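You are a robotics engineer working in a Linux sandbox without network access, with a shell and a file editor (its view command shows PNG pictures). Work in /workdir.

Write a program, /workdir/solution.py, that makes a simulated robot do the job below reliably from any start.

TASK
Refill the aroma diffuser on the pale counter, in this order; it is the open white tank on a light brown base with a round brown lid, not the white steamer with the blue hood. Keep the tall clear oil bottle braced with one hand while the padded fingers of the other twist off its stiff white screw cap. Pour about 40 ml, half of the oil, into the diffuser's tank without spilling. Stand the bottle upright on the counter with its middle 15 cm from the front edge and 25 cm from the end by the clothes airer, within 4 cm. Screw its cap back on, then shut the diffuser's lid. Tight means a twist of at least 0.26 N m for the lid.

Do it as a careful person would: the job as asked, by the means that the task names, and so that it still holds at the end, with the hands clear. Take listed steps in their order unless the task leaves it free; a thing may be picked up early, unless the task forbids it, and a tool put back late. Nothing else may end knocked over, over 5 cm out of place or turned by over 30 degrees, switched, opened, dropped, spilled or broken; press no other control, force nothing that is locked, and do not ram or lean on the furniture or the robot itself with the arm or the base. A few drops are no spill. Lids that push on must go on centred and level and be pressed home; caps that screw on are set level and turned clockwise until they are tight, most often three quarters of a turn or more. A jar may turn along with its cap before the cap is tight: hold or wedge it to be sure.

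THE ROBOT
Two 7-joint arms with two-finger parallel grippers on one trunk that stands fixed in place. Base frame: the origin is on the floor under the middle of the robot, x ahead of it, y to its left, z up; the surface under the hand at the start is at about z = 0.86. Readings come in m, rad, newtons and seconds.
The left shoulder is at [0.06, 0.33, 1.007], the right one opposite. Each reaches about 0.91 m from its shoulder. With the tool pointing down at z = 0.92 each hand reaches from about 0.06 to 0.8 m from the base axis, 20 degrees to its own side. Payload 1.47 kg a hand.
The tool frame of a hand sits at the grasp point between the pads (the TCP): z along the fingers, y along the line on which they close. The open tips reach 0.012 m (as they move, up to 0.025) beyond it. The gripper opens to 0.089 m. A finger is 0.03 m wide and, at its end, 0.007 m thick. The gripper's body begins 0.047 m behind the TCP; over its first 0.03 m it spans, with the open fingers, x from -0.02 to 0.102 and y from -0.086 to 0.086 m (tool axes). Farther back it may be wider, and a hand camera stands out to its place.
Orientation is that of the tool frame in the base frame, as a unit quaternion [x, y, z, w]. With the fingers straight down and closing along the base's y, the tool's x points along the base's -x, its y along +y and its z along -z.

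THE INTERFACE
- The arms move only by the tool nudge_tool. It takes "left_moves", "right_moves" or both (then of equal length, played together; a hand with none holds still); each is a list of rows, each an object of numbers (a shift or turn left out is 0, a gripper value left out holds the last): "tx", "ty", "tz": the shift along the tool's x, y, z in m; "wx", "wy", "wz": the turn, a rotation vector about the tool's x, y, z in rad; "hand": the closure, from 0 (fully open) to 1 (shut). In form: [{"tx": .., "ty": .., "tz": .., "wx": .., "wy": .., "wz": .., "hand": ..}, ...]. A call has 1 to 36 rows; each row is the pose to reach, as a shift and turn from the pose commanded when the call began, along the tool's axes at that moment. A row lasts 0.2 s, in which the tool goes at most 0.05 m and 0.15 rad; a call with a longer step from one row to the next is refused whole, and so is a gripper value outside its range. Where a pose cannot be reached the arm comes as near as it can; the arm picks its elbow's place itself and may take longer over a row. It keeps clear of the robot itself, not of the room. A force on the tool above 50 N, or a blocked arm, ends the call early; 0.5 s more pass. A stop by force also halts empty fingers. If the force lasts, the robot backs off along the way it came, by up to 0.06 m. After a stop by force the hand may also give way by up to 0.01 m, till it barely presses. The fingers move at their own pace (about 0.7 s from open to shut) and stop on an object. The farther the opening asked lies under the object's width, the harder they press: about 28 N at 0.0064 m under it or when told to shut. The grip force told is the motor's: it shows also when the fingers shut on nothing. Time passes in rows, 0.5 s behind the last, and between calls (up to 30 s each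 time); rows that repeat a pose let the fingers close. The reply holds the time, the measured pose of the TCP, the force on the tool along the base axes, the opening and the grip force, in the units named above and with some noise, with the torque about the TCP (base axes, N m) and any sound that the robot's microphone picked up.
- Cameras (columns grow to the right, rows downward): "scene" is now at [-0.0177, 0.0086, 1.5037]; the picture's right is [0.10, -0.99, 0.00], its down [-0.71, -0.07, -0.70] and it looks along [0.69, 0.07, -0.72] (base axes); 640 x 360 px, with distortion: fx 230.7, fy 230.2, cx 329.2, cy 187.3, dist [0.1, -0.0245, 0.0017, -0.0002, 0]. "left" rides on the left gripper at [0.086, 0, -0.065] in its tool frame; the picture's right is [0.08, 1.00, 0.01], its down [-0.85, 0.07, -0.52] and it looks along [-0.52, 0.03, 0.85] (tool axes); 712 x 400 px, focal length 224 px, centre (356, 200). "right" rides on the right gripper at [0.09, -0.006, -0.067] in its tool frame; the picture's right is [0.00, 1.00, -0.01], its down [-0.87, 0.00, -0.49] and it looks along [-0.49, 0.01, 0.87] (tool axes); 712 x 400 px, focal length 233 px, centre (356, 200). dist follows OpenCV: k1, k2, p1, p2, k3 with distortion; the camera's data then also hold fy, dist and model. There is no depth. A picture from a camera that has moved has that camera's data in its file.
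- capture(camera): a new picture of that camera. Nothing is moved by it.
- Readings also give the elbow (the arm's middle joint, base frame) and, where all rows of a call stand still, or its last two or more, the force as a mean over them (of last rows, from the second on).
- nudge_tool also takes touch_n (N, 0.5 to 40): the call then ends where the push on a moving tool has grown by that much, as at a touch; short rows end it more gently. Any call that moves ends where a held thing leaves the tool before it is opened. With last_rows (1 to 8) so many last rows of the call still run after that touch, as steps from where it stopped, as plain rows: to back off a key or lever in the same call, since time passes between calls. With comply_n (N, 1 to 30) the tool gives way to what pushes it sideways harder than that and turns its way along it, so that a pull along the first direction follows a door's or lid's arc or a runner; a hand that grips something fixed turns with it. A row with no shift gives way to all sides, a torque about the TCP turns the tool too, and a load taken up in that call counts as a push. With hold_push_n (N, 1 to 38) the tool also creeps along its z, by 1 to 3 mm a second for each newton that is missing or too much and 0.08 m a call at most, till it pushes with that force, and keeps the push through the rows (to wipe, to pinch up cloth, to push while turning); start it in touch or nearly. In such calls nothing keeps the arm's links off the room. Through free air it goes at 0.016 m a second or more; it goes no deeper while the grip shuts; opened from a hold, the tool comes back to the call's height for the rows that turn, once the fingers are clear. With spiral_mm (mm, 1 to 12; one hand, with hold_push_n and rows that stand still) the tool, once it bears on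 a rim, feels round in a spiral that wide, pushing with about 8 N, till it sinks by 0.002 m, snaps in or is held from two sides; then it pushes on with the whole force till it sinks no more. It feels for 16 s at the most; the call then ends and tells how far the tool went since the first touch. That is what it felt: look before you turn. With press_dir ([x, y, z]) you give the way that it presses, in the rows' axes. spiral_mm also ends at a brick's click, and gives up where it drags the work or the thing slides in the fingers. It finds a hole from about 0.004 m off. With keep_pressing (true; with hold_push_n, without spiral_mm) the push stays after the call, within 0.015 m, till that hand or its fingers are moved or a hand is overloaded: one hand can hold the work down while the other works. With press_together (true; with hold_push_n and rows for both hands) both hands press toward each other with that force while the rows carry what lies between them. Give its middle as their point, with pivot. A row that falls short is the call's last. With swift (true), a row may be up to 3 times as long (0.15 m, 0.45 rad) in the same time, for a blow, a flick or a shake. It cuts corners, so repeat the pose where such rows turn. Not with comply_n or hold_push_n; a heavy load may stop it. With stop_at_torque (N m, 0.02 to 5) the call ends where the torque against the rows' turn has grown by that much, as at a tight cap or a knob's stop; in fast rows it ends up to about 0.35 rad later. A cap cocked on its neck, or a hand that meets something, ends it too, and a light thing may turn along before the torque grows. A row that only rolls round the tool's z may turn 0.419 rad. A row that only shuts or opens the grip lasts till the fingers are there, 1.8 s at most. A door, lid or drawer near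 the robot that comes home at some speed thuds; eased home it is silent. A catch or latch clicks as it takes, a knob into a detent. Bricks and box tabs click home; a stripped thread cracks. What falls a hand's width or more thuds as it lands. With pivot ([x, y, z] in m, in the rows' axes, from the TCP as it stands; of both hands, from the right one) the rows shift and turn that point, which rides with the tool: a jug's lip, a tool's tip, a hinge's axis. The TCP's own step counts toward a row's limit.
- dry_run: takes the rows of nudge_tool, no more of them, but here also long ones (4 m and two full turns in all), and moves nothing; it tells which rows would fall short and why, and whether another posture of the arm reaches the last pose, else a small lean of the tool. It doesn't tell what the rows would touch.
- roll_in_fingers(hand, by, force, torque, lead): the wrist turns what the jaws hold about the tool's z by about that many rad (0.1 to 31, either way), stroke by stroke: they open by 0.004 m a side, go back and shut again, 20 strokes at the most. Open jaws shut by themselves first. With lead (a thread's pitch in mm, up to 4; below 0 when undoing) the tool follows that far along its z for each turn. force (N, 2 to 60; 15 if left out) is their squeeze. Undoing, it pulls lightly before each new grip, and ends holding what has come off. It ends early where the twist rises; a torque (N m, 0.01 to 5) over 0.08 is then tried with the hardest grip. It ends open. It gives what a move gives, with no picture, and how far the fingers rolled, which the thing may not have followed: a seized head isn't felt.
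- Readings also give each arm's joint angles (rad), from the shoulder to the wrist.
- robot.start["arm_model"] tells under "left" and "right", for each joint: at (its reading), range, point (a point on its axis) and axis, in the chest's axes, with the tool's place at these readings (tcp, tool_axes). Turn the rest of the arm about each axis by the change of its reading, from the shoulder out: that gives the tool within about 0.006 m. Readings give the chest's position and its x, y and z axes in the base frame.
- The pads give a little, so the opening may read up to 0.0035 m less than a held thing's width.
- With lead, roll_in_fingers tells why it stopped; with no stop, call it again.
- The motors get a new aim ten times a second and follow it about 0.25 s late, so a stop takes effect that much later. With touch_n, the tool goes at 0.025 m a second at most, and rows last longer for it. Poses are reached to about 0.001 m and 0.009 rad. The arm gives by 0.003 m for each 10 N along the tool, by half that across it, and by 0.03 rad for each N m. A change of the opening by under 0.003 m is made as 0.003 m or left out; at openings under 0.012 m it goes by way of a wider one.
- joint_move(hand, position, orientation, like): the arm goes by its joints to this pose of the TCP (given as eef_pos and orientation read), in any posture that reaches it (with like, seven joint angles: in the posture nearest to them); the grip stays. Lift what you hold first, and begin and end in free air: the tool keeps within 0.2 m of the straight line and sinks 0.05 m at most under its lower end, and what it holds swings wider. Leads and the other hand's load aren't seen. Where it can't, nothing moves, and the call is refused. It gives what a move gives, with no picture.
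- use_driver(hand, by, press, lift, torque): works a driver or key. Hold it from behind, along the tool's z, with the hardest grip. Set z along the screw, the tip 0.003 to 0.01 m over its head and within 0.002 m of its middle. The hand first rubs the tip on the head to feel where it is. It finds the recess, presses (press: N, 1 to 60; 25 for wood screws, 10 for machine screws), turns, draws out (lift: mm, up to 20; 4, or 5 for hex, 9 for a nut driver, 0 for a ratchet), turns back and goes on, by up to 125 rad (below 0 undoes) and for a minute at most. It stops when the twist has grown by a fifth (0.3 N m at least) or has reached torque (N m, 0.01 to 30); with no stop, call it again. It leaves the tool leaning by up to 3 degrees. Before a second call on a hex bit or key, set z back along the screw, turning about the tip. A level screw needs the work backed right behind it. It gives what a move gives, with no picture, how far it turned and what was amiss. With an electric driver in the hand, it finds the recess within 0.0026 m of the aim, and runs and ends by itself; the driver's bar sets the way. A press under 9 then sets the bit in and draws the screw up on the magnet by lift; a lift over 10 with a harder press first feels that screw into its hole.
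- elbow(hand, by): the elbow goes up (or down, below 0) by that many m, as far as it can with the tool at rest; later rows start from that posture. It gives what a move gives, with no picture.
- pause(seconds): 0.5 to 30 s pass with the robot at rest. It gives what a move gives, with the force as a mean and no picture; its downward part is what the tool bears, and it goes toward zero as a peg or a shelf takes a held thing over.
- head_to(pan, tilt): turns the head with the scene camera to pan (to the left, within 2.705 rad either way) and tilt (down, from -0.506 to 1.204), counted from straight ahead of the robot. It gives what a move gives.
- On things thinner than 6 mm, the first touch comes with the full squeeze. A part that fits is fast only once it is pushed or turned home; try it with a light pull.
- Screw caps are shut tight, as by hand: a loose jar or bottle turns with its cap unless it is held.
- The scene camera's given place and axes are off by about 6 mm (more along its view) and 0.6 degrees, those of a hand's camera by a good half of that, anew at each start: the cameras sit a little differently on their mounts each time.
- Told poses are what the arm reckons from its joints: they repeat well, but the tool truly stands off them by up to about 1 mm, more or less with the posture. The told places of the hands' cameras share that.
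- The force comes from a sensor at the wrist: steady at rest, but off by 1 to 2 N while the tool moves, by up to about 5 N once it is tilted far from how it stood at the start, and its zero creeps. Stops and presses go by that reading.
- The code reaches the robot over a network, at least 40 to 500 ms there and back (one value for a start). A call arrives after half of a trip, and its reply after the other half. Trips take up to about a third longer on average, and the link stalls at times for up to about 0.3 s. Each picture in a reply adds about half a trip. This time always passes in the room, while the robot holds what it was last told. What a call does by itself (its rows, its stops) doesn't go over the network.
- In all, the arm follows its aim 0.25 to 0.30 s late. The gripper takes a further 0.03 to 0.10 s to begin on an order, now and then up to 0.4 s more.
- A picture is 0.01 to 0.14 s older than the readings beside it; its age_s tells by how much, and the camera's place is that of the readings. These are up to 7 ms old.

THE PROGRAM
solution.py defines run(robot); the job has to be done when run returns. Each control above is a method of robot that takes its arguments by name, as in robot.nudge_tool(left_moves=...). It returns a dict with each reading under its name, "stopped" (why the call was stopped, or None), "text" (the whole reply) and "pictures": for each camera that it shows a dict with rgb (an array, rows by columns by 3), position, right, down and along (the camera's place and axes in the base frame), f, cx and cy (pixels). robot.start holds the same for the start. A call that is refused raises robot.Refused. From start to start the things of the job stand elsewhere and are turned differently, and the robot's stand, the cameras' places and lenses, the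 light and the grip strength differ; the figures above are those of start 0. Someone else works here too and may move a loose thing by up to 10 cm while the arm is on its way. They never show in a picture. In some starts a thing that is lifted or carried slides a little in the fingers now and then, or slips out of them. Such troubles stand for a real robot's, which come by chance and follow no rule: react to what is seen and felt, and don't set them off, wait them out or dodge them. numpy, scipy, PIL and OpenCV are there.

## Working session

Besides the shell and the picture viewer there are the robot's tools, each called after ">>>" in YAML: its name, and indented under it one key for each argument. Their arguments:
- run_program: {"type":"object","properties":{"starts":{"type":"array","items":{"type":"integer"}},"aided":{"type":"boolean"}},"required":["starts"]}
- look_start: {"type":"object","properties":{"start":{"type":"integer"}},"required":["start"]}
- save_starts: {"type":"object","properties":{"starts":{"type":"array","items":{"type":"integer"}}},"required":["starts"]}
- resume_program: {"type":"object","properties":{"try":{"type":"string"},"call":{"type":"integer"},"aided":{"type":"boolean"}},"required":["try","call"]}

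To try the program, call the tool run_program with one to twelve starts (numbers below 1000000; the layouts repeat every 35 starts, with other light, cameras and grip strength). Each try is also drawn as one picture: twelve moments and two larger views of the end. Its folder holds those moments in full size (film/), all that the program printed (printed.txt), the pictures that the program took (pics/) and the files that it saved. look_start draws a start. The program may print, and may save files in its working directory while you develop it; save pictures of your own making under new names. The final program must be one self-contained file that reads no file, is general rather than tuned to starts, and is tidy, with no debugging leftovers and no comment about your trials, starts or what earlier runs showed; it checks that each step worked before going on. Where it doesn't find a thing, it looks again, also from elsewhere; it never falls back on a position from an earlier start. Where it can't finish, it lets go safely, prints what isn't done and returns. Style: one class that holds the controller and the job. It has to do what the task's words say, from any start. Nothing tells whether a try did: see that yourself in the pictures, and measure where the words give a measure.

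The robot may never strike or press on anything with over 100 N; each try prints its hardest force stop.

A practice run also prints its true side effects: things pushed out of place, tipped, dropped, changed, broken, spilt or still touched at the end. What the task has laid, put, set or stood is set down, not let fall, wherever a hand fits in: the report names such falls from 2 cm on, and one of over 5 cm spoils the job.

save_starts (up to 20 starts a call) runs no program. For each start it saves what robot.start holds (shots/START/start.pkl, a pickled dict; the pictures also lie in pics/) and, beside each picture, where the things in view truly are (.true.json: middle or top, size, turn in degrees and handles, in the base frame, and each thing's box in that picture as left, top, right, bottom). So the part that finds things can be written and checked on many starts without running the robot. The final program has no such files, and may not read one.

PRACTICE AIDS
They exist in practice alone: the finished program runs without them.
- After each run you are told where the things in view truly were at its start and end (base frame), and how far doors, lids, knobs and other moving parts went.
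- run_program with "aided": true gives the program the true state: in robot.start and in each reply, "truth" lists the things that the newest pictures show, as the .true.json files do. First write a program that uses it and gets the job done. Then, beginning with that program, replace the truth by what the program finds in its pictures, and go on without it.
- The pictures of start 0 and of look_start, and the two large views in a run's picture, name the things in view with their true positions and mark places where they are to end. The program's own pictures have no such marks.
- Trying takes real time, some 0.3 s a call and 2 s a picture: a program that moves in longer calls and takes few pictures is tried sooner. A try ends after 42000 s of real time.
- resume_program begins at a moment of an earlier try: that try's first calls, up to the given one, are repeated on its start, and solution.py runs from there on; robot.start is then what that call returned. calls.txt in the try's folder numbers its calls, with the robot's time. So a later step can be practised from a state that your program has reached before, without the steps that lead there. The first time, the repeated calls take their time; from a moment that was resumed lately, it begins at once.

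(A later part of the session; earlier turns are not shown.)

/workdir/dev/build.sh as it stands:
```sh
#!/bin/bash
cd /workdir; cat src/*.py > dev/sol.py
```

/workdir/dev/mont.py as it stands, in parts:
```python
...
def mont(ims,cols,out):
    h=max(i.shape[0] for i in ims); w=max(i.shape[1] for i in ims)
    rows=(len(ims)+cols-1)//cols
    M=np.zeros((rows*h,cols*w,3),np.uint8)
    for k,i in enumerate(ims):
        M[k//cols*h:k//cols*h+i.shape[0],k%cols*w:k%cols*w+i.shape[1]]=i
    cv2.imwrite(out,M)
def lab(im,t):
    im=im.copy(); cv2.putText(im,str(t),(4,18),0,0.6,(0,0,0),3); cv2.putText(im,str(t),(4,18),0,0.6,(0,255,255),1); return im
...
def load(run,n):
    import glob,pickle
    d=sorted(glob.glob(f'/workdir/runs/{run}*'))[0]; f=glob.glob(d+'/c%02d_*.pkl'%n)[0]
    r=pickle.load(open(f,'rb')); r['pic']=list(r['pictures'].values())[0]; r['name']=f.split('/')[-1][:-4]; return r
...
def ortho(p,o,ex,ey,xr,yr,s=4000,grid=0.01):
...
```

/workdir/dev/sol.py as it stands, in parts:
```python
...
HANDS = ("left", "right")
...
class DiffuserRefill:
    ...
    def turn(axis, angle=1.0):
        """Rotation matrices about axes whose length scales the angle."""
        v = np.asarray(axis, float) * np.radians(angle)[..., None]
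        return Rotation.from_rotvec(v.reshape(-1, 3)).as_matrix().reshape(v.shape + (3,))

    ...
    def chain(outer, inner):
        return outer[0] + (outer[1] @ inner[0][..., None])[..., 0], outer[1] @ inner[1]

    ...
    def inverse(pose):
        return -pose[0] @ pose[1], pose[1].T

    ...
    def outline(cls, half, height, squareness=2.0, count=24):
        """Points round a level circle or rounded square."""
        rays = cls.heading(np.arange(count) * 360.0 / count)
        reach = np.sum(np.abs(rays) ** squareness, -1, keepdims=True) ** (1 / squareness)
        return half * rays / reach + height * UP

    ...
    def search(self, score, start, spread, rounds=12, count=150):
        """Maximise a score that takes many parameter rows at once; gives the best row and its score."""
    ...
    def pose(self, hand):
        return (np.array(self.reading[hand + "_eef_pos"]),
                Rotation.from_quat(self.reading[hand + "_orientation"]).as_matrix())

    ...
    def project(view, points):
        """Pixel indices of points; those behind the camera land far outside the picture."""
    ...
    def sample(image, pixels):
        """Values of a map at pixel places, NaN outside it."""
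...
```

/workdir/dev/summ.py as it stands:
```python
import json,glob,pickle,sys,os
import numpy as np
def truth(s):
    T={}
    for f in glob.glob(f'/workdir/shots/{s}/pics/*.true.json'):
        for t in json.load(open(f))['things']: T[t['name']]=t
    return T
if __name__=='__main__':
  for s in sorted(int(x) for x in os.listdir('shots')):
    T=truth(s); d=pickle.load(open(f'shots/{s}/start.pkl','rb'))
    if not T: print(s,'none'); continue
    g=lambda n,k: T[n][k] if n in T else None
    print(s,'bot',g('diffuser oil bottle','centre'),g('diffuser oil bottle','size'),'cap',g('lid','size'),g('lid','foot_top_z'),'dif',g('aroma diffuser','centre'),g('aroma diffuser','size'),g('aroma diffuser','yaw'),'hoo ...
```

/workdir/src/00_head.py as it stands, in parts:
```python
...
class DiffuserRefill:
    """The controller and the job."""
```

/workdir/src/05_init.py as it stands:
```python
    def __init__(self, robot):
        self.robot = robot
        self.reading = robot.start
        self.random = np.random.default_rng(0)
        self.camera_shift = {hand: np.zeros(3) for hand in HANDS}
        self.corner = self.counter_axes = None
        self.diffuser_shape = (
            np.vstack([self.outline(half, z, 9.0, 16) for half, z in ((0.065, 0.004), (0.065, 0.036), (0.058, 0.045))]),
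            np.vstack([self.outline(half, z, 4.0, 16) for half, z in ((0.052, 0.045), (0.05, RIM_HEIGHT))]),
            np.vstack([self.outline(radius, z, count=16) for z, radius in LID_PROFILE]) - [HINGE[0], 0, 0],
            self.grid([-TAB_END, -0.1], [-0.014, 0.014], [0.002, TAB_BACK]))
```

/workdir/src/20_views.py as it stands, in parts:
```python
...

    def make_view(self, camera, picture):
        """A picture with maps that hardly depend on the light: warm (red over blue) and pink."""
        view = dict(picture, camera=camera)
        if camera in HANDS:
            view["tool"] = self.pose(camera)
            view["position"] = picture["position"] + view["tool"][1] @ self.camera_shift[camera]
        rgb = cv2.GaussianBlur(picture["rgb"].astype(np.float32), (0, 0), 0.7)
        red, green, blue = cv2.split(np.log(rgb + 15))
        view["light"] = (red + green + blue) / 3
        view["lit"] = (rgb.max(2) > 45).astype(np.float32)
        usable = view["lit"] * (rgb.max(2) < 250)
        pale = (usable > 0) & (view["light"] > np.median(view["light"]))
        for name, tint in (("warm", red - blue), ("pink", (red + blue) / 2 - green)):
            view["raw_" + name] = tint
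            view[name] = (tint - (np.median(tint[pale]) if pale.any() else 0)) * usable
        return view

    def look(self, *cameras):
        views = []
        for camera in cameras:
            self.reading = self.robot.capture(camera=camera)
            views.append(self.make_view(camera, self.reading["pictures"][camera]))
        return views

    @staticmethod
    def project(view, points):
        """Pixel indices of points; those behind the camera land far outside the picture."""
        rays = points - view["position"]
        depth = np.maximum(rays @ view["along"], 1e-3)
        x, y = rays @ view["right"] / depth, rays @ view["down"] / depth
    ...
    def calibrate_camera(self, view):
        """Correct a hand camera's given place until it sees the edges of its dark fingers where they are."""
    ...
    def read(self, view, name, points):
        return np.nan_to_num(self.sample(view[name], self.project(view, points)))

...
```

View /workdir/view/a.jpg

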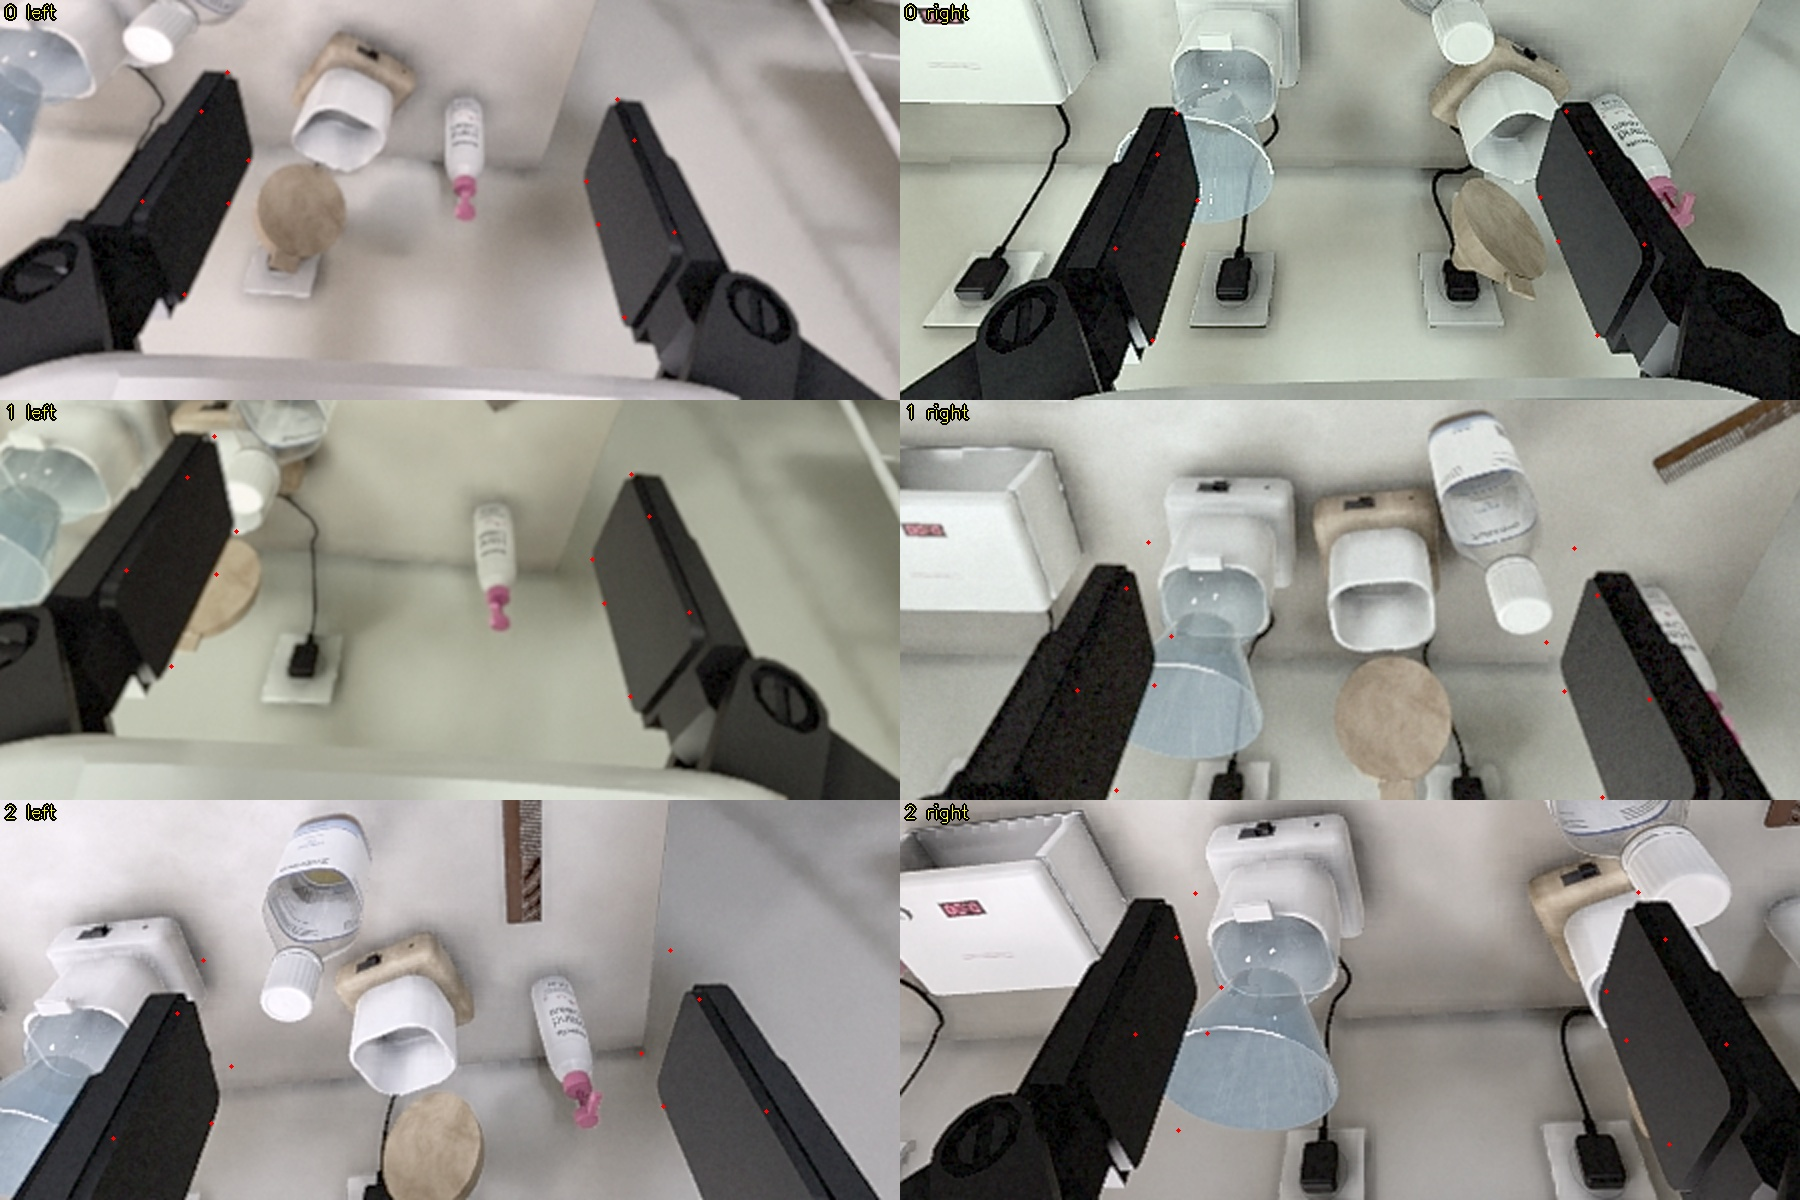

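```bash
cd /workdir && rm -f view/a.jpg && python - <<'E'
p='src/20_views.py'; s=open(p).read()
s=s.replace('''            view["tool"] = self.pose(camera)
''','''            view["tool"] = self.chain(self.camera_pose(picture), self.mounts[camera])
''')
s=s.replace('''    def make_view(''','''    @staticmethod
    def camera_pose(picture):
        return np.array(picture["position"]), np.stack([picture["right"], picture["down"], picture["along"]], -1)

    def make_view(''')
a=s.index('    def look('); b=s.index('    @staticmethod\n    def project')
s=s[:a]+'''    def look(self, camera):
        return self.make_view(camera, self.robot.capture(camera=camera)["pictures"][camera])

'''+s[b:]
open(p,'w').write(s)
p='src/05_init.py'; s=open(p).read()
s=s.replace('''        self.camera_shift =''','''        self.mounts = {hand: self.chain(self.inverse(self.camera_pose(robot.start["pictures"][hand])), self.pose(hand))
                       for hand in HANDS}
        self.camera_shift =''')
open(p,'w').write(s)
E
cat >> dev/mont.py <<'E'
def job(s):
    import sol,types,pickle
    st=pickle.load(open(f'/workdir/shots/{s}/start.pkl','rb')); J=sol.DiffuserRefill(types.SimpleNamespace(start=st))
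    for h in sol.HANDS: J.calibrate_camera(J.make_view(h,st['pictures'][h]))
    return J
E
dev/build.sh; cd dev; python -c "
from mont import *
ims=[]
for run,n in((2,1),(2,2),(2,7),(6,1),(6,2),(6,7)):
    r=load('006_start%d'%run,n); J=job(run); v=J.make_view('left',r['pic'])
    b=-v['raw_warm']; t=cv2.morphologyEx(b,cv2.MORPH_TOPHAT,cv2.getStructuringElement(cv2.MORPH_ELLIPSE,(13,13)))
    ims+= [lab(r['pic']['rgb'][:,180:530,::-1],'%d %d'%(run,n)),cv2.cvtColor(np.clip(t[:,180:530]*500,0,255).astype(np.uint8),cv2.COLOR_GRAY2BGR)]
mont(ims,4,'/workdir/view/a.jpg')
"
```

```text
(no output)
```

View /workdir/view/a.jpg

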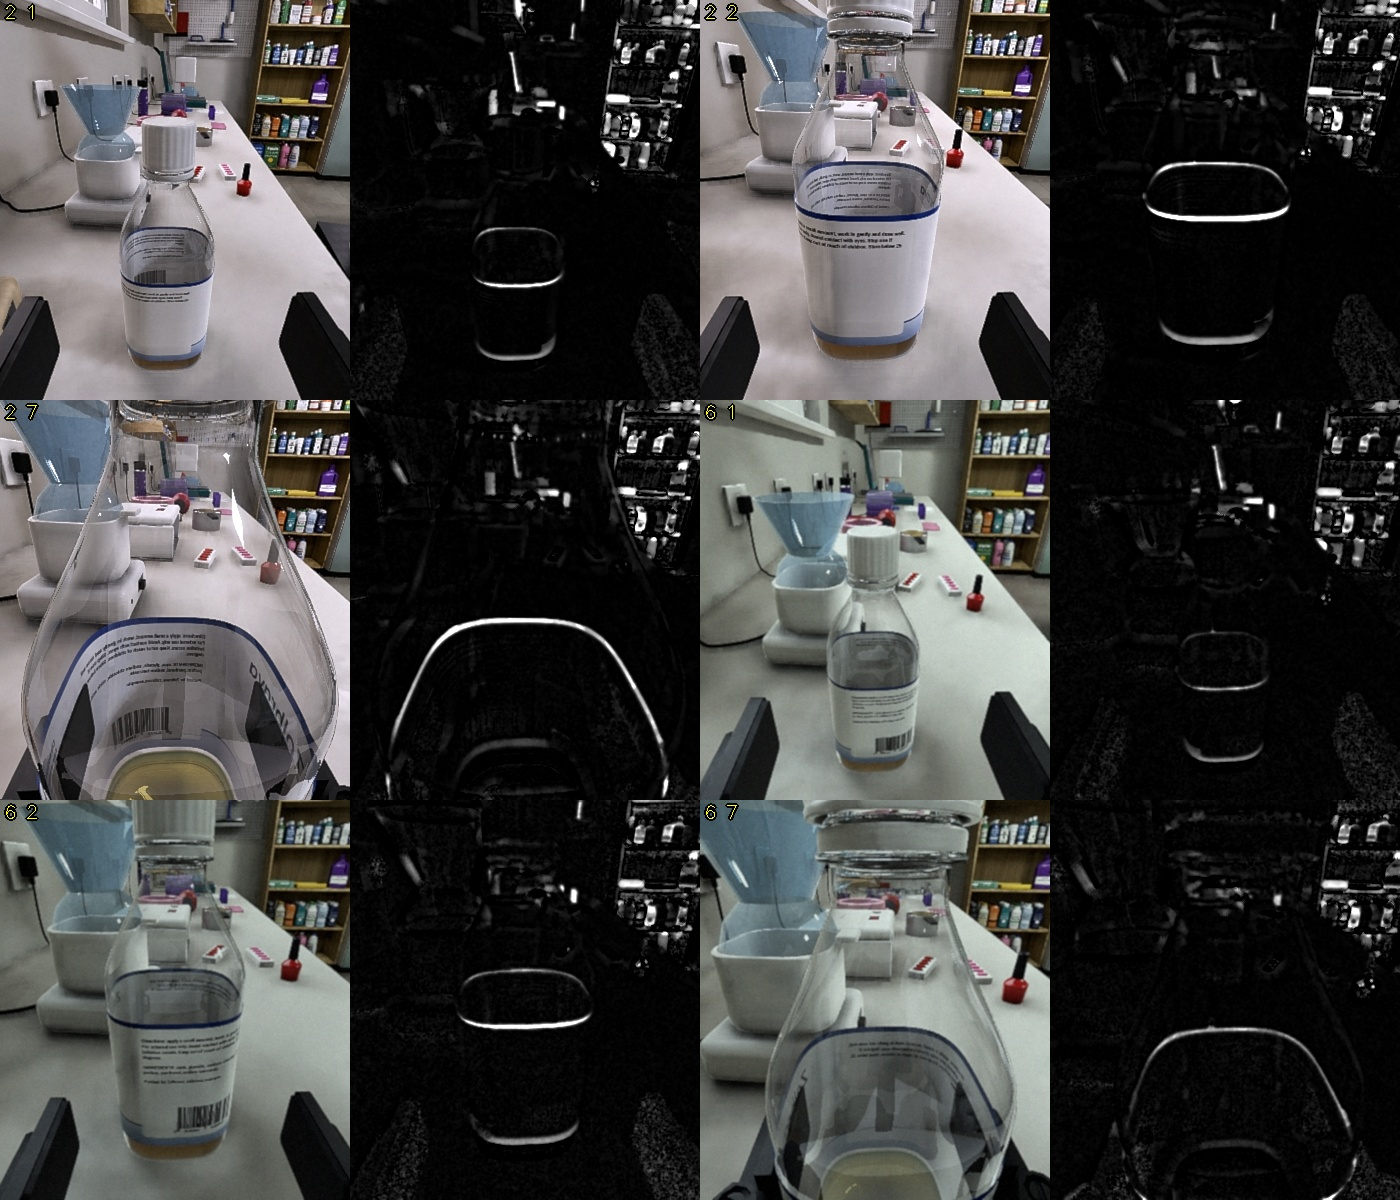

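```bash
cd /workdir && rm -f view/a.jpg && cat > dev/t4.py <<'E'
from mont import *
from scipy.optimize import minimize
np.set_printoptions(precision=1,suppress=True,linewidth=200)
for s,run,ns in((2,'006_start2',(1,2,3,7,11,14)),(6,'006_start6',(1,2,3,7,11,14)),(0,'004',(1,2,3)),(0,'005',(4,34))):
  J=job(s); print(J.camera_shift['left']*1e3,J.inverse(J.mounts['left'])[0]*1e3)
  for n in ns:
    r=load(run,n); v=J.make_view('left',r['pic']); T={t['name']:t for t in r['truth']}['diffuser oil bottle']
    t=cv2.morphologyEx(-v['raw_warm'],cv2.MORPH_TOPHAT,np.ones((13,13),np.uint8)); t=np.tanh(t/0.25)
    foot=np.array(T['centre'])-[0,0,0.1065]
    def sc(rows,m):
        out=[]
        for x in rows:
            P=foot+x[:3]*1e-3+J.outline(0.038,0.106,3.5+x[4]*.1,64)@J.turn([0,0,1],T['yaw']+x[3]).T
            out.append(np.nan_to_num(J.sample(m,J.project(v,P))).mean())
        return np.array(out)
    x=np.zeros(5)
    for sg in(3,1.2):
        m=cv2.GaussianBlur(t,(0,0),sg); x,q=J.search(lambda r:sc(r,m),x,[sg*.6]*5,12,100)
    zs=np.arange(0.01,0.04,0.0005); b=[np.nan_to_num(J.sample(m,J.project(v,foot+x[:3]*1e-3+J.outline(0.038,z,3.5+x[4]*.1,64)@J.turn([0,0,1],T['yaw']+x[3]).T))).mean() for z in zs]
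    print(s,n,x,'q%.2f'%q,'band',zs[np.argmax(b)].round(4),T['tilt'])
E
cd dev; python t4.py
```

```text
[ 0.4 -0.3  6.6] [ 86.5  -3.9 -63. ]
2 1 [ 1.2 -2.8 -2.  -1.2 -1.1] q0.40 band 0.0205 0
2 2 [ 0.7 -0.7  0.2  0.2 -3.9] q0.65 band 0.0215 0
2 3 [ 0.5 -0.2  1.4 -0.7 -3.3] q0.63 band 0.0245 0
2 7 [  2.5 -12.9  -6.7  -0.1  -5. ] q0.59 band 0.013 0
2 11 [  2.6 -14.   -7.5   0.5  -3.6] q0.57 band 0.0115 0
2 14 [  2.5 -14.   -7.7   0.2  -1.6] q0.57 band 0.012 0
[ 3.  -2.5 -1.7] [ 94.3  -5.  -66.7]
6 1 [ 0.3 -2.6 -1.7 -3.3 -3.1] q0.29 band 0.021 0
6 2 [-0.1 -1.4 -0.  -0.1 -3.2] q0.51 band 0.021 0
6 3 [ 0.6  0.4  1.9 -0.5 -3.9] q0.48 band 0.0245 0
6 7 [  1.1 -14.3  -8.    1.2  -3.4] q0.41 band 0.0135 0
6 11 [ 2.7 -7.7 -4.   1.5 -1.8] q0.34 band 0.018 0
6 14 [  0.7 -16.2  -9.    1.   -5.8] q0.43 band 0.012 0
[ 2.1 -0.1 -3.3] [ 85.3   0.9 -64.6]
0 1 [ 0.8 -0.2  1.1 -0.5 -3.6] q0.47 band 0.024 0
0 2 [ 0.1  0.4  2.1  0.1 -2.6] q0.64 band 0.025 0
0 3 [-1.7 -3.   1.2  1.3 -1.4] q0.45 band 0.0245 0
[ 2.1 -0.1 -3.3] [ 85.3   0.9 -64.6]
0 4 [-2.9 -3.5  1.6  1.4 -1.3] q0.43 band 0.0255 0
0 34 [-3.2 -2.9  0.5  0.3  0.1] q0.43 band 0.0235 0
```

```bash
cd /workdir/dev && python -c "
from mont import *
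ims=[]
for s,run,n in((2,'006_start2',3),(2,'006_start2',7),(6,'006_start6',14),(0,'005',4)):
    J=job(s); r=load(run,n); v=J.make_view('left',r['pic']); T={t['name']:t for t in r['truth']}['diffuser oil bottle']; foot=np.array(T['centre'])-[0,0,0.1065]
    R=v['tool'][1]; print(((foot-v['tool'][0])@R*1e3).round(1))
    ims.append(lab(ortho(v,foot+[0,0,.108],R[:,1],R[:,2],(-.05,.05),(-.05,.05),3800),f'{s} {n}'))
mont(ims,4,'/workdir/view/a.jpg')
"
```

```text
[-79.4   0.9  -0.2]
[-79.6   0.    1.9]
[-81.   -0.8   2.3]
[-85.5  -0.3   1.8]
```

View /workdir/view/a.jpg

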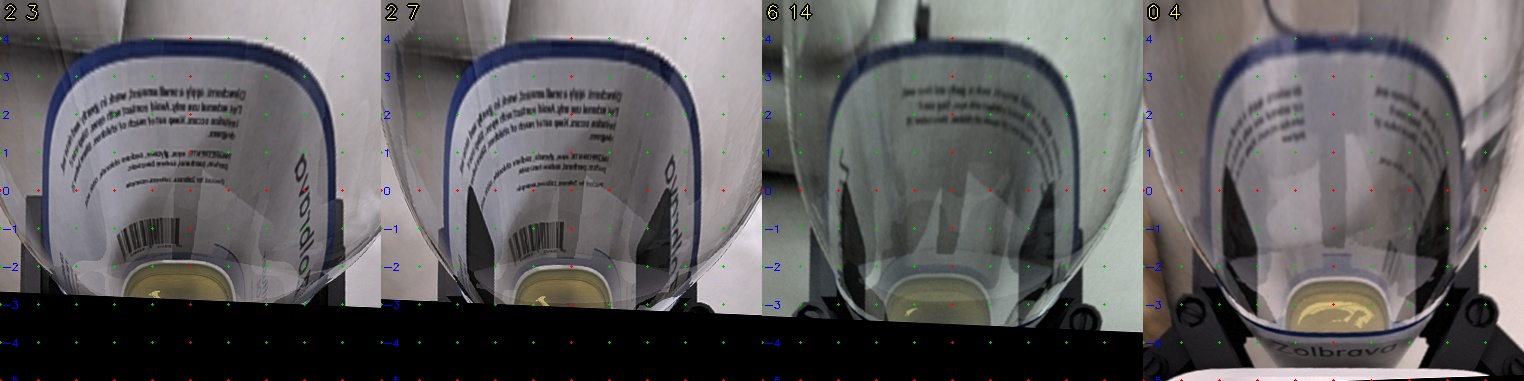

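```bash
cd /workdir && cut -c1-230 runs/006_start2/printed.txt | sed -n '1,3p;7,45p'; echo; cut -c1-200 runs/006_start6/printed.txt | sed -n '50,100p' | grep -v '^\[\]' | sed 's/ w .*q / q /' | cut -c1-150
```

```text
 4.7 left [0.4526, 0.1862, 1.0288] F [-0.8, -3.2, 0.4] T [0.09, -0.03, 0.25] w 0.0887 0.1 q [0.063, -0.112, -0.34, 2.562, 1.525, 1.564, -2.456] None
 6.0 left [0.4615, 0.1465, 0.9487] F [-0.7, -3.2, 0.1] T [0.06, -0.04, 0.23] w 0.0887 0.0 q [0.117, 0.145, -0.276, 2.546, 1.667, 1.571, -2.684] None
 7.9 left [0.4815, 0.0693, 0.9488] F [-0.8, -3.4, 0.0] T [0.04, -0.05, 0.26] w 0.0887 0.1 q [0.236, 0.185, -0.15, 2.484, 1.88, 1.447, -2.681] None
1.0 12.6 left [0.4806, 0.0689, 0.9491] F [-1.3, -3.4, 0.2] T [0.04, -0.03, 0.28] w 0.0655 26.2 q [0.237, 0.182, -0.15, 2.487, 1.881, 1.445, -2.681] None
    lid {'centre': [0.482, 0.067, 1.071], 'yaw': -76.0, 'tilt': 0}
    diffuser oil bottle {'centre': [0.482, 0.067, 0.976], 'yaw': -76.0, 'tilt': 0}
 19.2 right [0.4868, 0.0663, 1.0786] F [-0.7, -0.6, -0.2] T [0.02, -0.11, 0.01] w 0.0367 27.9 q [0.663, 0.4, 0.12, 1.199, -0.047, 1.545, -2.367] None
 19.2 left [0.4809, 0.0686, 0.9491] F [-1.1, -3.2, 0.3] T [0.04, -0.04, 0.27] w 0.0655 25.6 q [0.237, 0.183, -0.15, 2.485, 1.881, 1.445, -2.681] None
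    lid {'centre': [0.482, 0.067, 1.071], 'yaw': -76.0, 'tilt': 0}
    diffuser oil bottle {'centre': [0.481, 0.067, 0.976], 'yaw': -76.0, 'tilt': 0}
['fingers rolled: -6.632', 'strokes: 3', 'stopped: it has come off its thread and is still held']
 53.1 right [0.4832, 0.0655, 1.0876] F [-0.2, 0.0, -0.4] T [0.01, -0.01, 0.02] w 0.0367 27.9 q [0.48, 0.417, 0.389, 1.175, -0.154, 1.581, -2.649] it has come off its thread and is still held
 53.1 left [0.4809, 0.0689, 0.9492] F [-1.0, -3.6, 0.1] T [0.07, -0.03, 0.28] w 0.0648 23.5 q [0.236, 0.183, -0.15, 2.485, 1.881, 1.447, -2.677] it has come off its thread and is still held
    lid {'centre': [0.482, 0.066, 1.079], 'yaw': -56.0, 'tilt': 0}
    diffuser oil bottle {'centre': [0.482, 0.067, 0.976], 'yaw': -76.0, 'tilt': 0}
 55.0 right [0.4831, 0.0657, 1.1273] F [-0.4, 0.1, -0.6] T [-0.03, -0.06, 0.02] w 0.0367 27.7 q [0.518, 0.482, 0.389, 0.958, -0.178, 1.735, -2.649] None
    lid {'centre': [0.482, 0.066, 1.119], 'yaw': -56.0, 'tilt': 0}
    diffuser oil bottle {'centre': [0.482, 0.067, 0.976], 'yaw': -76.0, 'tilt': 0}
!! right stopped in row 6 (right hand): the force on the tool changed by as much as was asked; the commanded pose now lies on the row's line, as far along as the tool got 0.0309 0.0
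["stopped in row 6 (right hand): the force on the tool changed by as much as was asked; the commanded pose now lies on the row's line, as far along as the tool got"]
 58.0 right [0.483, 0.0702, 1.1065] F [-0.5, 0.6, 0.3] T [-0.09, -0.11, 0.01] w 0.0367 27.9 q [0.504, 0.457, 0.394, 1.058, -0.169, 1.658, -2.641] stopped in row 6 (right hand): the force on the tool changed by as much as was asked
    lid {'centre': [0.482, 0.07, 1.098], 'yaw': -56.0, 'tilt': 0}
    diffuser oil bottle {'centre': [0.482, 0.067, 0.976], 'yaw': -76.0, 'tilt': 0}
['the right tool went since the first touch: [0.0003, 0.0056, 0.0009]']
 75.3 right [0.4829, 0.0757, 1.1076] F [-0.4, -4.7, 7.4] T [-0.3, -0.02, -0.01] w 0.0367 28.2 q [0.518, 0.482, 0.405, 1.019, -0.192, 1.676, -2.623] None
    lid {'centre': [0.482, 0.076, 1.099], 'yaw': -57.0, 'tilt': 1}
    diffuser oil bottle {'centre': [0.482, 0.07, 0.976], 'yaw': -75.0, 'tilt': 1}
['fingers rolled: 9.913', 'strokes: 5', 'stopped: the twist at the wrist rose to the torque asked for']
 118.0 right [0.4836, 0.0695, 1.1049] F [-0.2, 0.7, -0.3] T [-0.1, -0.03, 0.02] w 0.0555 0.0 q [0.648, 0.431, 0.164, 1.077, -0.065, 1.637, 0.11] the twist at the wrist rose to the torque asked for
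 118.0 left [0.4809, 0.0692, 0.9492] F [-0.9, -3.6, 0.8] T [0.13, -0.02, 0.24] w 0.0645 23.2 q [0.236, 0.183, -0.148, 2.487, 1.881, 1.447, -2.676] the twist at the wrist rose to the torque asked for
    lid {'centre': [0.482, 0.07, 1.071], 'yaw': 94.0, 'tilt': 1}
    diffuser oil bottle {'centre': [0.481, 0.068, 0.976], 'yaw': -75.0, 'tilt': 1}
 119.7 right [0.4835, 0.0697, 1.1051] F [-0.2, 0.7, -0.4] T [-0.06, -0.01, 0.02] w 0.0375 27.0 q [0.648, 0.431, 0.164, 1.077, -0.065, 1.635, 0.11] None
['stopped in row 4 (right hand): the torque grew by the amount asked; the commanded pose is now the measured one']
 120.9 right [0.4834, 0.0697, 1.1051] F [0.2, 0.8, -0.5] T [-0.05, 0.0, -0.11] w 0.0375 27.3 q [0.649, 0.429, 0.161, 1.079, -0.063, 1.634, 0.138] stopped in row 4 (right hand): the torque grew by the amount asked; the commanded po
 120.9 left [0.4808, 0.0693, 0.9491] F [-0.9, -3.6, 0.5] T [0.12, -0.09, 0.39] w 0.0645 23.2 q [0.234, 0.187, -0.15, 2.48, 1.871, 1.45, -2.672] stopped in row 4 (right hand): the torque grew by the amount asked; the commanded pose
    lid {'centre': [0.482, 0.069, 1.071], 'yaw': 92.0, 'tilt': 1}
    diffuser oil bottle {'centre': [0.481, 0.068, 0.976], 'yaw': -76.0, 'tilt': 1}
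!! right None 0.0161 0.008
    lid {'centre': [0.48, 0.067, 1.071], 'yaw': 90.0, 'tilt': 0}
    diffuser oil bottle {'centre': [0.48, 0.067, 0.976], 'yaw': -77.0, 'tilt': 0}
real 339.7844045162201

    aroma diffuser hood {'centre': [0.678, -0.036, 1.038], 'now': 74.3}
    aroma diffuser {'centre': [0.699, 0.023, 0.919], 'yaw': 160.0, 'tilt': 0}
!! left None 0.0062 0.011
80 122.8 left [0.6698, -0.0295, 1.1003] F [1.1, -0.6, 8.6] T [-0.05, -0.28, 0.06] q [0.812, 0.278, -0.304, 1.737, -0.25, 0.276, 0.41] None
    aroma diffuser hood {'centre': [0.683, -0.021, 1.038], 'now': 59.1}
    aroma diffuser {'centre': [0.699, 0.023, 0.919], 'yaw': 160.0, 'tilt': 0}
70 124.7 left [0.6753, -0.0126, 1.099] F [3.9, 0.5, 11.3] T [-0.04, -0.39, 0.1] q [0.78, 0.262, -0.295, 1.768, -0.23, 0.244, 0.374] None
    aroma diffuser hood {'centre': [0.687, -0.01, 1.035], 'now': 48.3}
    aroma diffuser {'centre': [0.699, 0.023, 0.919], 'yaw': 160.0, 'tilt': 0}
!! left None 0.0055 0.012
60 126.6 left [0.6821, 0.0073, 1.0933] F [4.3, 2.4, 10.7] T [-0.01, -0.36, 0.15] q [0.731, 0.255, -0.274, 1.794, -0.19, 0.222, 0.312] None
    aroma diffuser hood {'centre': [0.691, 0.001, 1.029], 'now': 35.0}
    aroma diffuser {'centre': [0.699, 0.023, 0.919], 'yaw': 160.0, 'tilt': 0}
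!! left None 0.0138 0.027
50 128.7 left [0.6813, 0.0138, 1.0723] F [-0.3, 0.8, -1.2] T [-0.02, -0.15, 0.06] q [0.698, 0.262, -0.248, 1.831, -0.159, 0.199, 0.271] None
['heard: thud']
    aroma diffuser hood {'centre': [0.687, -0.007, 1.001], 'now': 0.1}
    aroma diffuser {'centre': [0.687, -0.008, 0.919], 'yaw': 163.0, 'tilt': 0}
40 130.8 left [0.6908, 0.0343, 1.0739] F [-0.4, 0.0, -0.9] T [-0.04, -0.14, 0.04] q [0.623, 0.255, -0.199, 1.834, -0.089, 0.194, 0.173] None
    aroma diffuser hood {'centre': [0.687, -0.007, 1.001], 'now': -0.0}
    aroma diffuser {'centre': [0.687, -0.008, 0.919], 'yaw': 163.0, 'tilt': 0}
30 132.7 left [0.6955, 0.0477, 1.0618] F [-0.3, -0.3, -1.1] T [-0.02, -0.14, 0.07] q [0.576, 0.262, -0.169, 1.862, -0.049, 0.157, 0.117] None
    aroma diffuser hood {'centre': [0.687, -0.007, 1.001], 'now': -0.0}
    aroma diffuser {'centre': [0.687, -0.008, 0.919], 'yaw': 163.0, 'tilt': 0}
20 134.6 left [0.6998, 0.0584, 1.0467] F [-0.2, 0.0, -1.0] T [-0.04, -0.12, 0.04] q [0.531, 0.278, -0.138, 1.887, -0.014, 0.115, 0.068] None
    aroma diffuser hood {'centre': [0.687, -0.007, 1.001], 'now': -0.0}
    aroma diffuser {'centre': [0.687, -0.008, 0.919], 'yaw': 163.0, 'tilt': 0}
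10 136.5 left [0.7024, 0.0666, 1.0304] F [-0.4, -0.1, -1.0] T [-0.03, -0.15, 0.06] q [0.49, 0.295, -0.105, 1.911, 0.014, 0.073, 0.03] None
    aroma diffuser hood {'centre': [0.687, -0.007, 1.001], 'now': -0.0}
    aroma diffuser {'centre': [0.687, -0.008, 0.919], 'yaw': 163.0, 'tilt': 0}
0 138.5 left [0.7041, 0.0721, 1.0126] F [-0.4, 0.0, -1.0] T [-0.04, -0.16, 0.05] q [0.457, 0.318, -0.077, 1.932, 0.03, 0.026, 0.005] None
    aroma diffuser hood {'centre': [0.687, -0.007, 1.001], 'now': -0.0}
    aroma diffuser {'centre': [0.687, -0.008, 0.919], 'yaw': 163.0, 'tilt': 0}
-10 140.4 left [0.7053, 0.0747, 0.9943] F [-0.4, -0.1, -0.7] T [-0.03, -0.11, 0.05] q [0.433, 0.347, -0.056, 1.948, 0.038, -0.019, -0.009] None
    aroma diffuser hood {'centre': [0.687, -0.007, 1.001], 'now': -0.0}
    aroma diffuser {'centre': [0.687, -0.008, 0.919], 'yaw': 163.0, 'tilt': 0}
    aroma diffuser hood {'centre': [0.687, -0.007, 1.001], 'now': -0.0}
    aroma diffuser {'centre': [0.687, -0.008, 0.919], 'yaw': 163.0, 'tilt': 0}
real 339.05445432662964
```

```bash
cd /workdir
cd dev && python -c "
from summ import *
from t1 import corner
" >/dev/null 2>&1; cat > lay.py <<'E'
from summ import *
def corner(T):
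    c=T['grooming counter']; a=np.radians(c['yaw']); u=np.array([np.cos(a),np.sin(a)]); v=np.array([u[1],-u[0]])
    return np.array(c['centre'][:2])+1.4*u-0.31*v
if __name__=='__main__':
  names={}
  for s in range(35):
    T=truth(s)
    if not T: continue
    D=T['aroma diffuser']; d=np.array(D['centre'][:2]); b=np.array(T['diffuser oil bottle']['centre'][:2])
    print(s,d,'L %.2f R %.2f'%(np.linalg.norm(d-[.06,.33]),np.linalg.norm(d-[.06,-.33])),'H %d'%((D['yaw']+90+180)%360-180),'bot',b,'R %.2f'%np.linalg.norm(b-[.06,-.33]),'%d'%((T['diffuser oil bottle']['yaw']+125)%90-125),'sep %.2f'%np.linalg.norm(b-d))
    a=np.radians(T['grooming counter']['yaw']-90); A=np.array([[np.cos(a),np.sin(a)],[np.sin(a),-np.cos(a)]])
    for n,t in T.items():
        if 'centre' in t and 'size' in t:
            c=A@(np.array(t['centre'][:2])-corner(T))
            if -0.7<c[1]<1.0: names.setdefault(n,[]).append([*c,t['centre'][2]-T['grooming counter']['foot_top_z'][1],*t['size']])
  for n,v in names.items(): v=np.array(v); print(n,len(v),v[:,:3].min(0).round(2),v[:,:3].max(0).round(2),v[0,3:])
E
python lay.py
```

```text
0 [0.652 0.004] L 0.68 R 0.68 H -31 bot [ 0.439 -0.106] R 0.44 -42 sep 0.24
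1 [ 0.627 -0.089] L 0.71 R 0.62 H 8 bot [ 0.499 -0.004] R 0.55 -69 sep 0.15
2 [0.681 0.145] L 0.65 R 0.78 H 27 bot [0.481 0.069] R 0.58 -76 sep 0.21
4 [0.61  0.123] L 0.59 R 0.71 H -109 bot [ 0.461 -0.026] R 0.50 -52 sep 0.21
5 [ 0.636 -0.034] L 0.68 R 0.65 H 22 bot [ 0.493 -0.089] R 0.50 -104 sep 0.15
6 [0.699 0.023] L 0.71 R 0.73 H -110 bot [ 0.469 -0.111] R 0.46 -83 sep 0.27
7 [ 0.737 -0.095] L 0.80 R 0.72 H 119 bot [ 0.531 -0.103] R 0.52 -50 sep 0.21
8 [0.763 0.024] L 0.77 R 0.79 H 118 bot [ 0.489 -0.084] R 0.49 -49 sep 0.29
9 [ 0.737 -0.028] L 0.77 R 0.74 H -99 bot [ 0.476 -0.039] R 0.51 -72 sep 0.26
10 [0.642 0.082] L 0.63 R 0.71 H -87 bot [ 0.508 -0.048] R 0.53 -54 sep 0.19
11 [ 0.661 -0.026] L 0.70 R 0.67 H 104 bot [ 0.461 -0.083] R 0.47 -82 sep 0.21
12 [0.642 0.178] L 0.60 R 0.77 H 17 bot [0.492 0.078] R 0.59 -42 sep 0.18
13 [ 0.612 -0.034] L 0.66 R 0.63 H 2 bot [ 0.428 -0.159] R 0.41 -36 sep 0.22
14 [0.667 0.083] L 0.66 R 0.73 H -48 bot [ 0.588 -0.09 ] R 0.58 -89 sep 0.19
15 [ 0.636 -0.048] L 0.69 R 0.64 H -30 bot [ 0.477 -0.064] R 0.49 -110 sep 0.16
16 [0.661 0.019] L 0.68 R 0.69 H 11 bot [ 0.464 -0.046] R 0.49 -112 sep 0.21
17 [0.708 0.049] L 0.71 R 0.75 H -18 bot [ 0.545 -0.036] R 0.57 -95 sep 0.18
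18 [ 0.689 -0.016] L 0.72 R 0.70 H 161 bot [ 0.51  -0.036] R 0.54 -51 sep 0.18
19 [ 0.65  -0.109] L 0.74 R 0.63 H -29 bot [ 0.474 -0.098] R 0.47 -73 sep 0.18
20 [ 0.686 -0.081] L 0.75 R 0.67 H -106 bot [ 0.511 -0.101] R 0.51 -115 sep 0.18
21 [ 0.707 -0.025] L 0.74 R 0.72 H 144 bot [ 0.464 -0.105] R 0.46 -123 sep 0.26
22 [ 0.624 -0.01 ] L 0.66 R 0.65 H 27 bot [0.436 0.026] R 0.52 -90 sep 0.19
24 [0.685 0.042] L 0.69 R 0.73 H 82 bot [ 0.486 -0.05 ] R 0.51 -66 sep 0.22
26 [ 0.762 -0.086] L 0.82 R 0.74 H -87 bot [ 0.463 -0.192] R 0.43 -74 sep 0.32
27 [ 0.673 -0.146] L 0.78 R 0.64 H 29 bot [ 0.482 -0.19 ] R 0.44 -109 sep 0.20
28 [0.696 0.019] L 0.71 R 0.73 H -69 bot [ 0.505 -0.065] R 0.52 -82 sep 0.21
29 [ 0.709 -0.001] L 0.73 R 0.73 H 133 bot [ 0.472 -0.08 ] R 0.48 -109 sep 0.25
30 [ 0.728 -0.211] L 0.86 R 0.68 H 89 bot [ 0.447 -0.173] R 0.42 -106 sep 0.28
31 [ 0.649 -0.057] L 0.70 R 0.65 H -32 bot [ 0.484 -0.081] R 0.49 -71 sep 0.17
32 [0.717 0.032] L 0.72 R 0.75 H 47 bot [ 0.506 -0.12 ] R 0.49 -64 sep 0.26
33 [0.631 0.002] L 0.66 R 0.66 H -141 bot [ 0.475 -0.099] R 0.47 -76 sep 0.19
34 [0.783 0.047] L 0.78 R 0.82 H -158 bot [ 0.483 -0.016] R 0.53 -63 sep 0.31
diffuser oil bottle 32 [0.23 0.35 0.11] [0.28 0.48 0.11] [0.076 0.076 0.213]
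aroma diffuser 32 [0.35 0.27 0.06] [0.55 0.47 0.06] [0.13  0.13  0.115]
lid 32 [0.23 0.35 0.2 ] [0.28 0.48 0.2 ] [0.038 0.038 0.03 ]
day cream pump bottle 3 [0.47 0.23 0.6 ] [0.48 0.23 0.6 ] [0.048 0.048 0.134]
face toner bottle 1 [0.47 0.15 0.61] [0.47 0.15 0.61] [0.058 0.036 0.156]
comb 20 [0.19 0.08 0.  ] [0.31 0.15 0.  ] [0.166 0.038 0.004]
nail polish bottle 22 [0.09 0.73 0.04] [0.11 0.75 0.04] [0.032 0.032 0.072]
face steamer 14 [0.36 0.62 0.06] [0.38 0.62 0.06] [0.13  0.13  0.115]
nail tip holder 1 [0.21 0.81 0.01] [0.21 0.81 0.01] [0.09  0.03  0.018]
hand cream pump bottle 1 [0.48 0.14 0.07] [0.48 0.14 0.07] [0.051 0.051 0.142]
```

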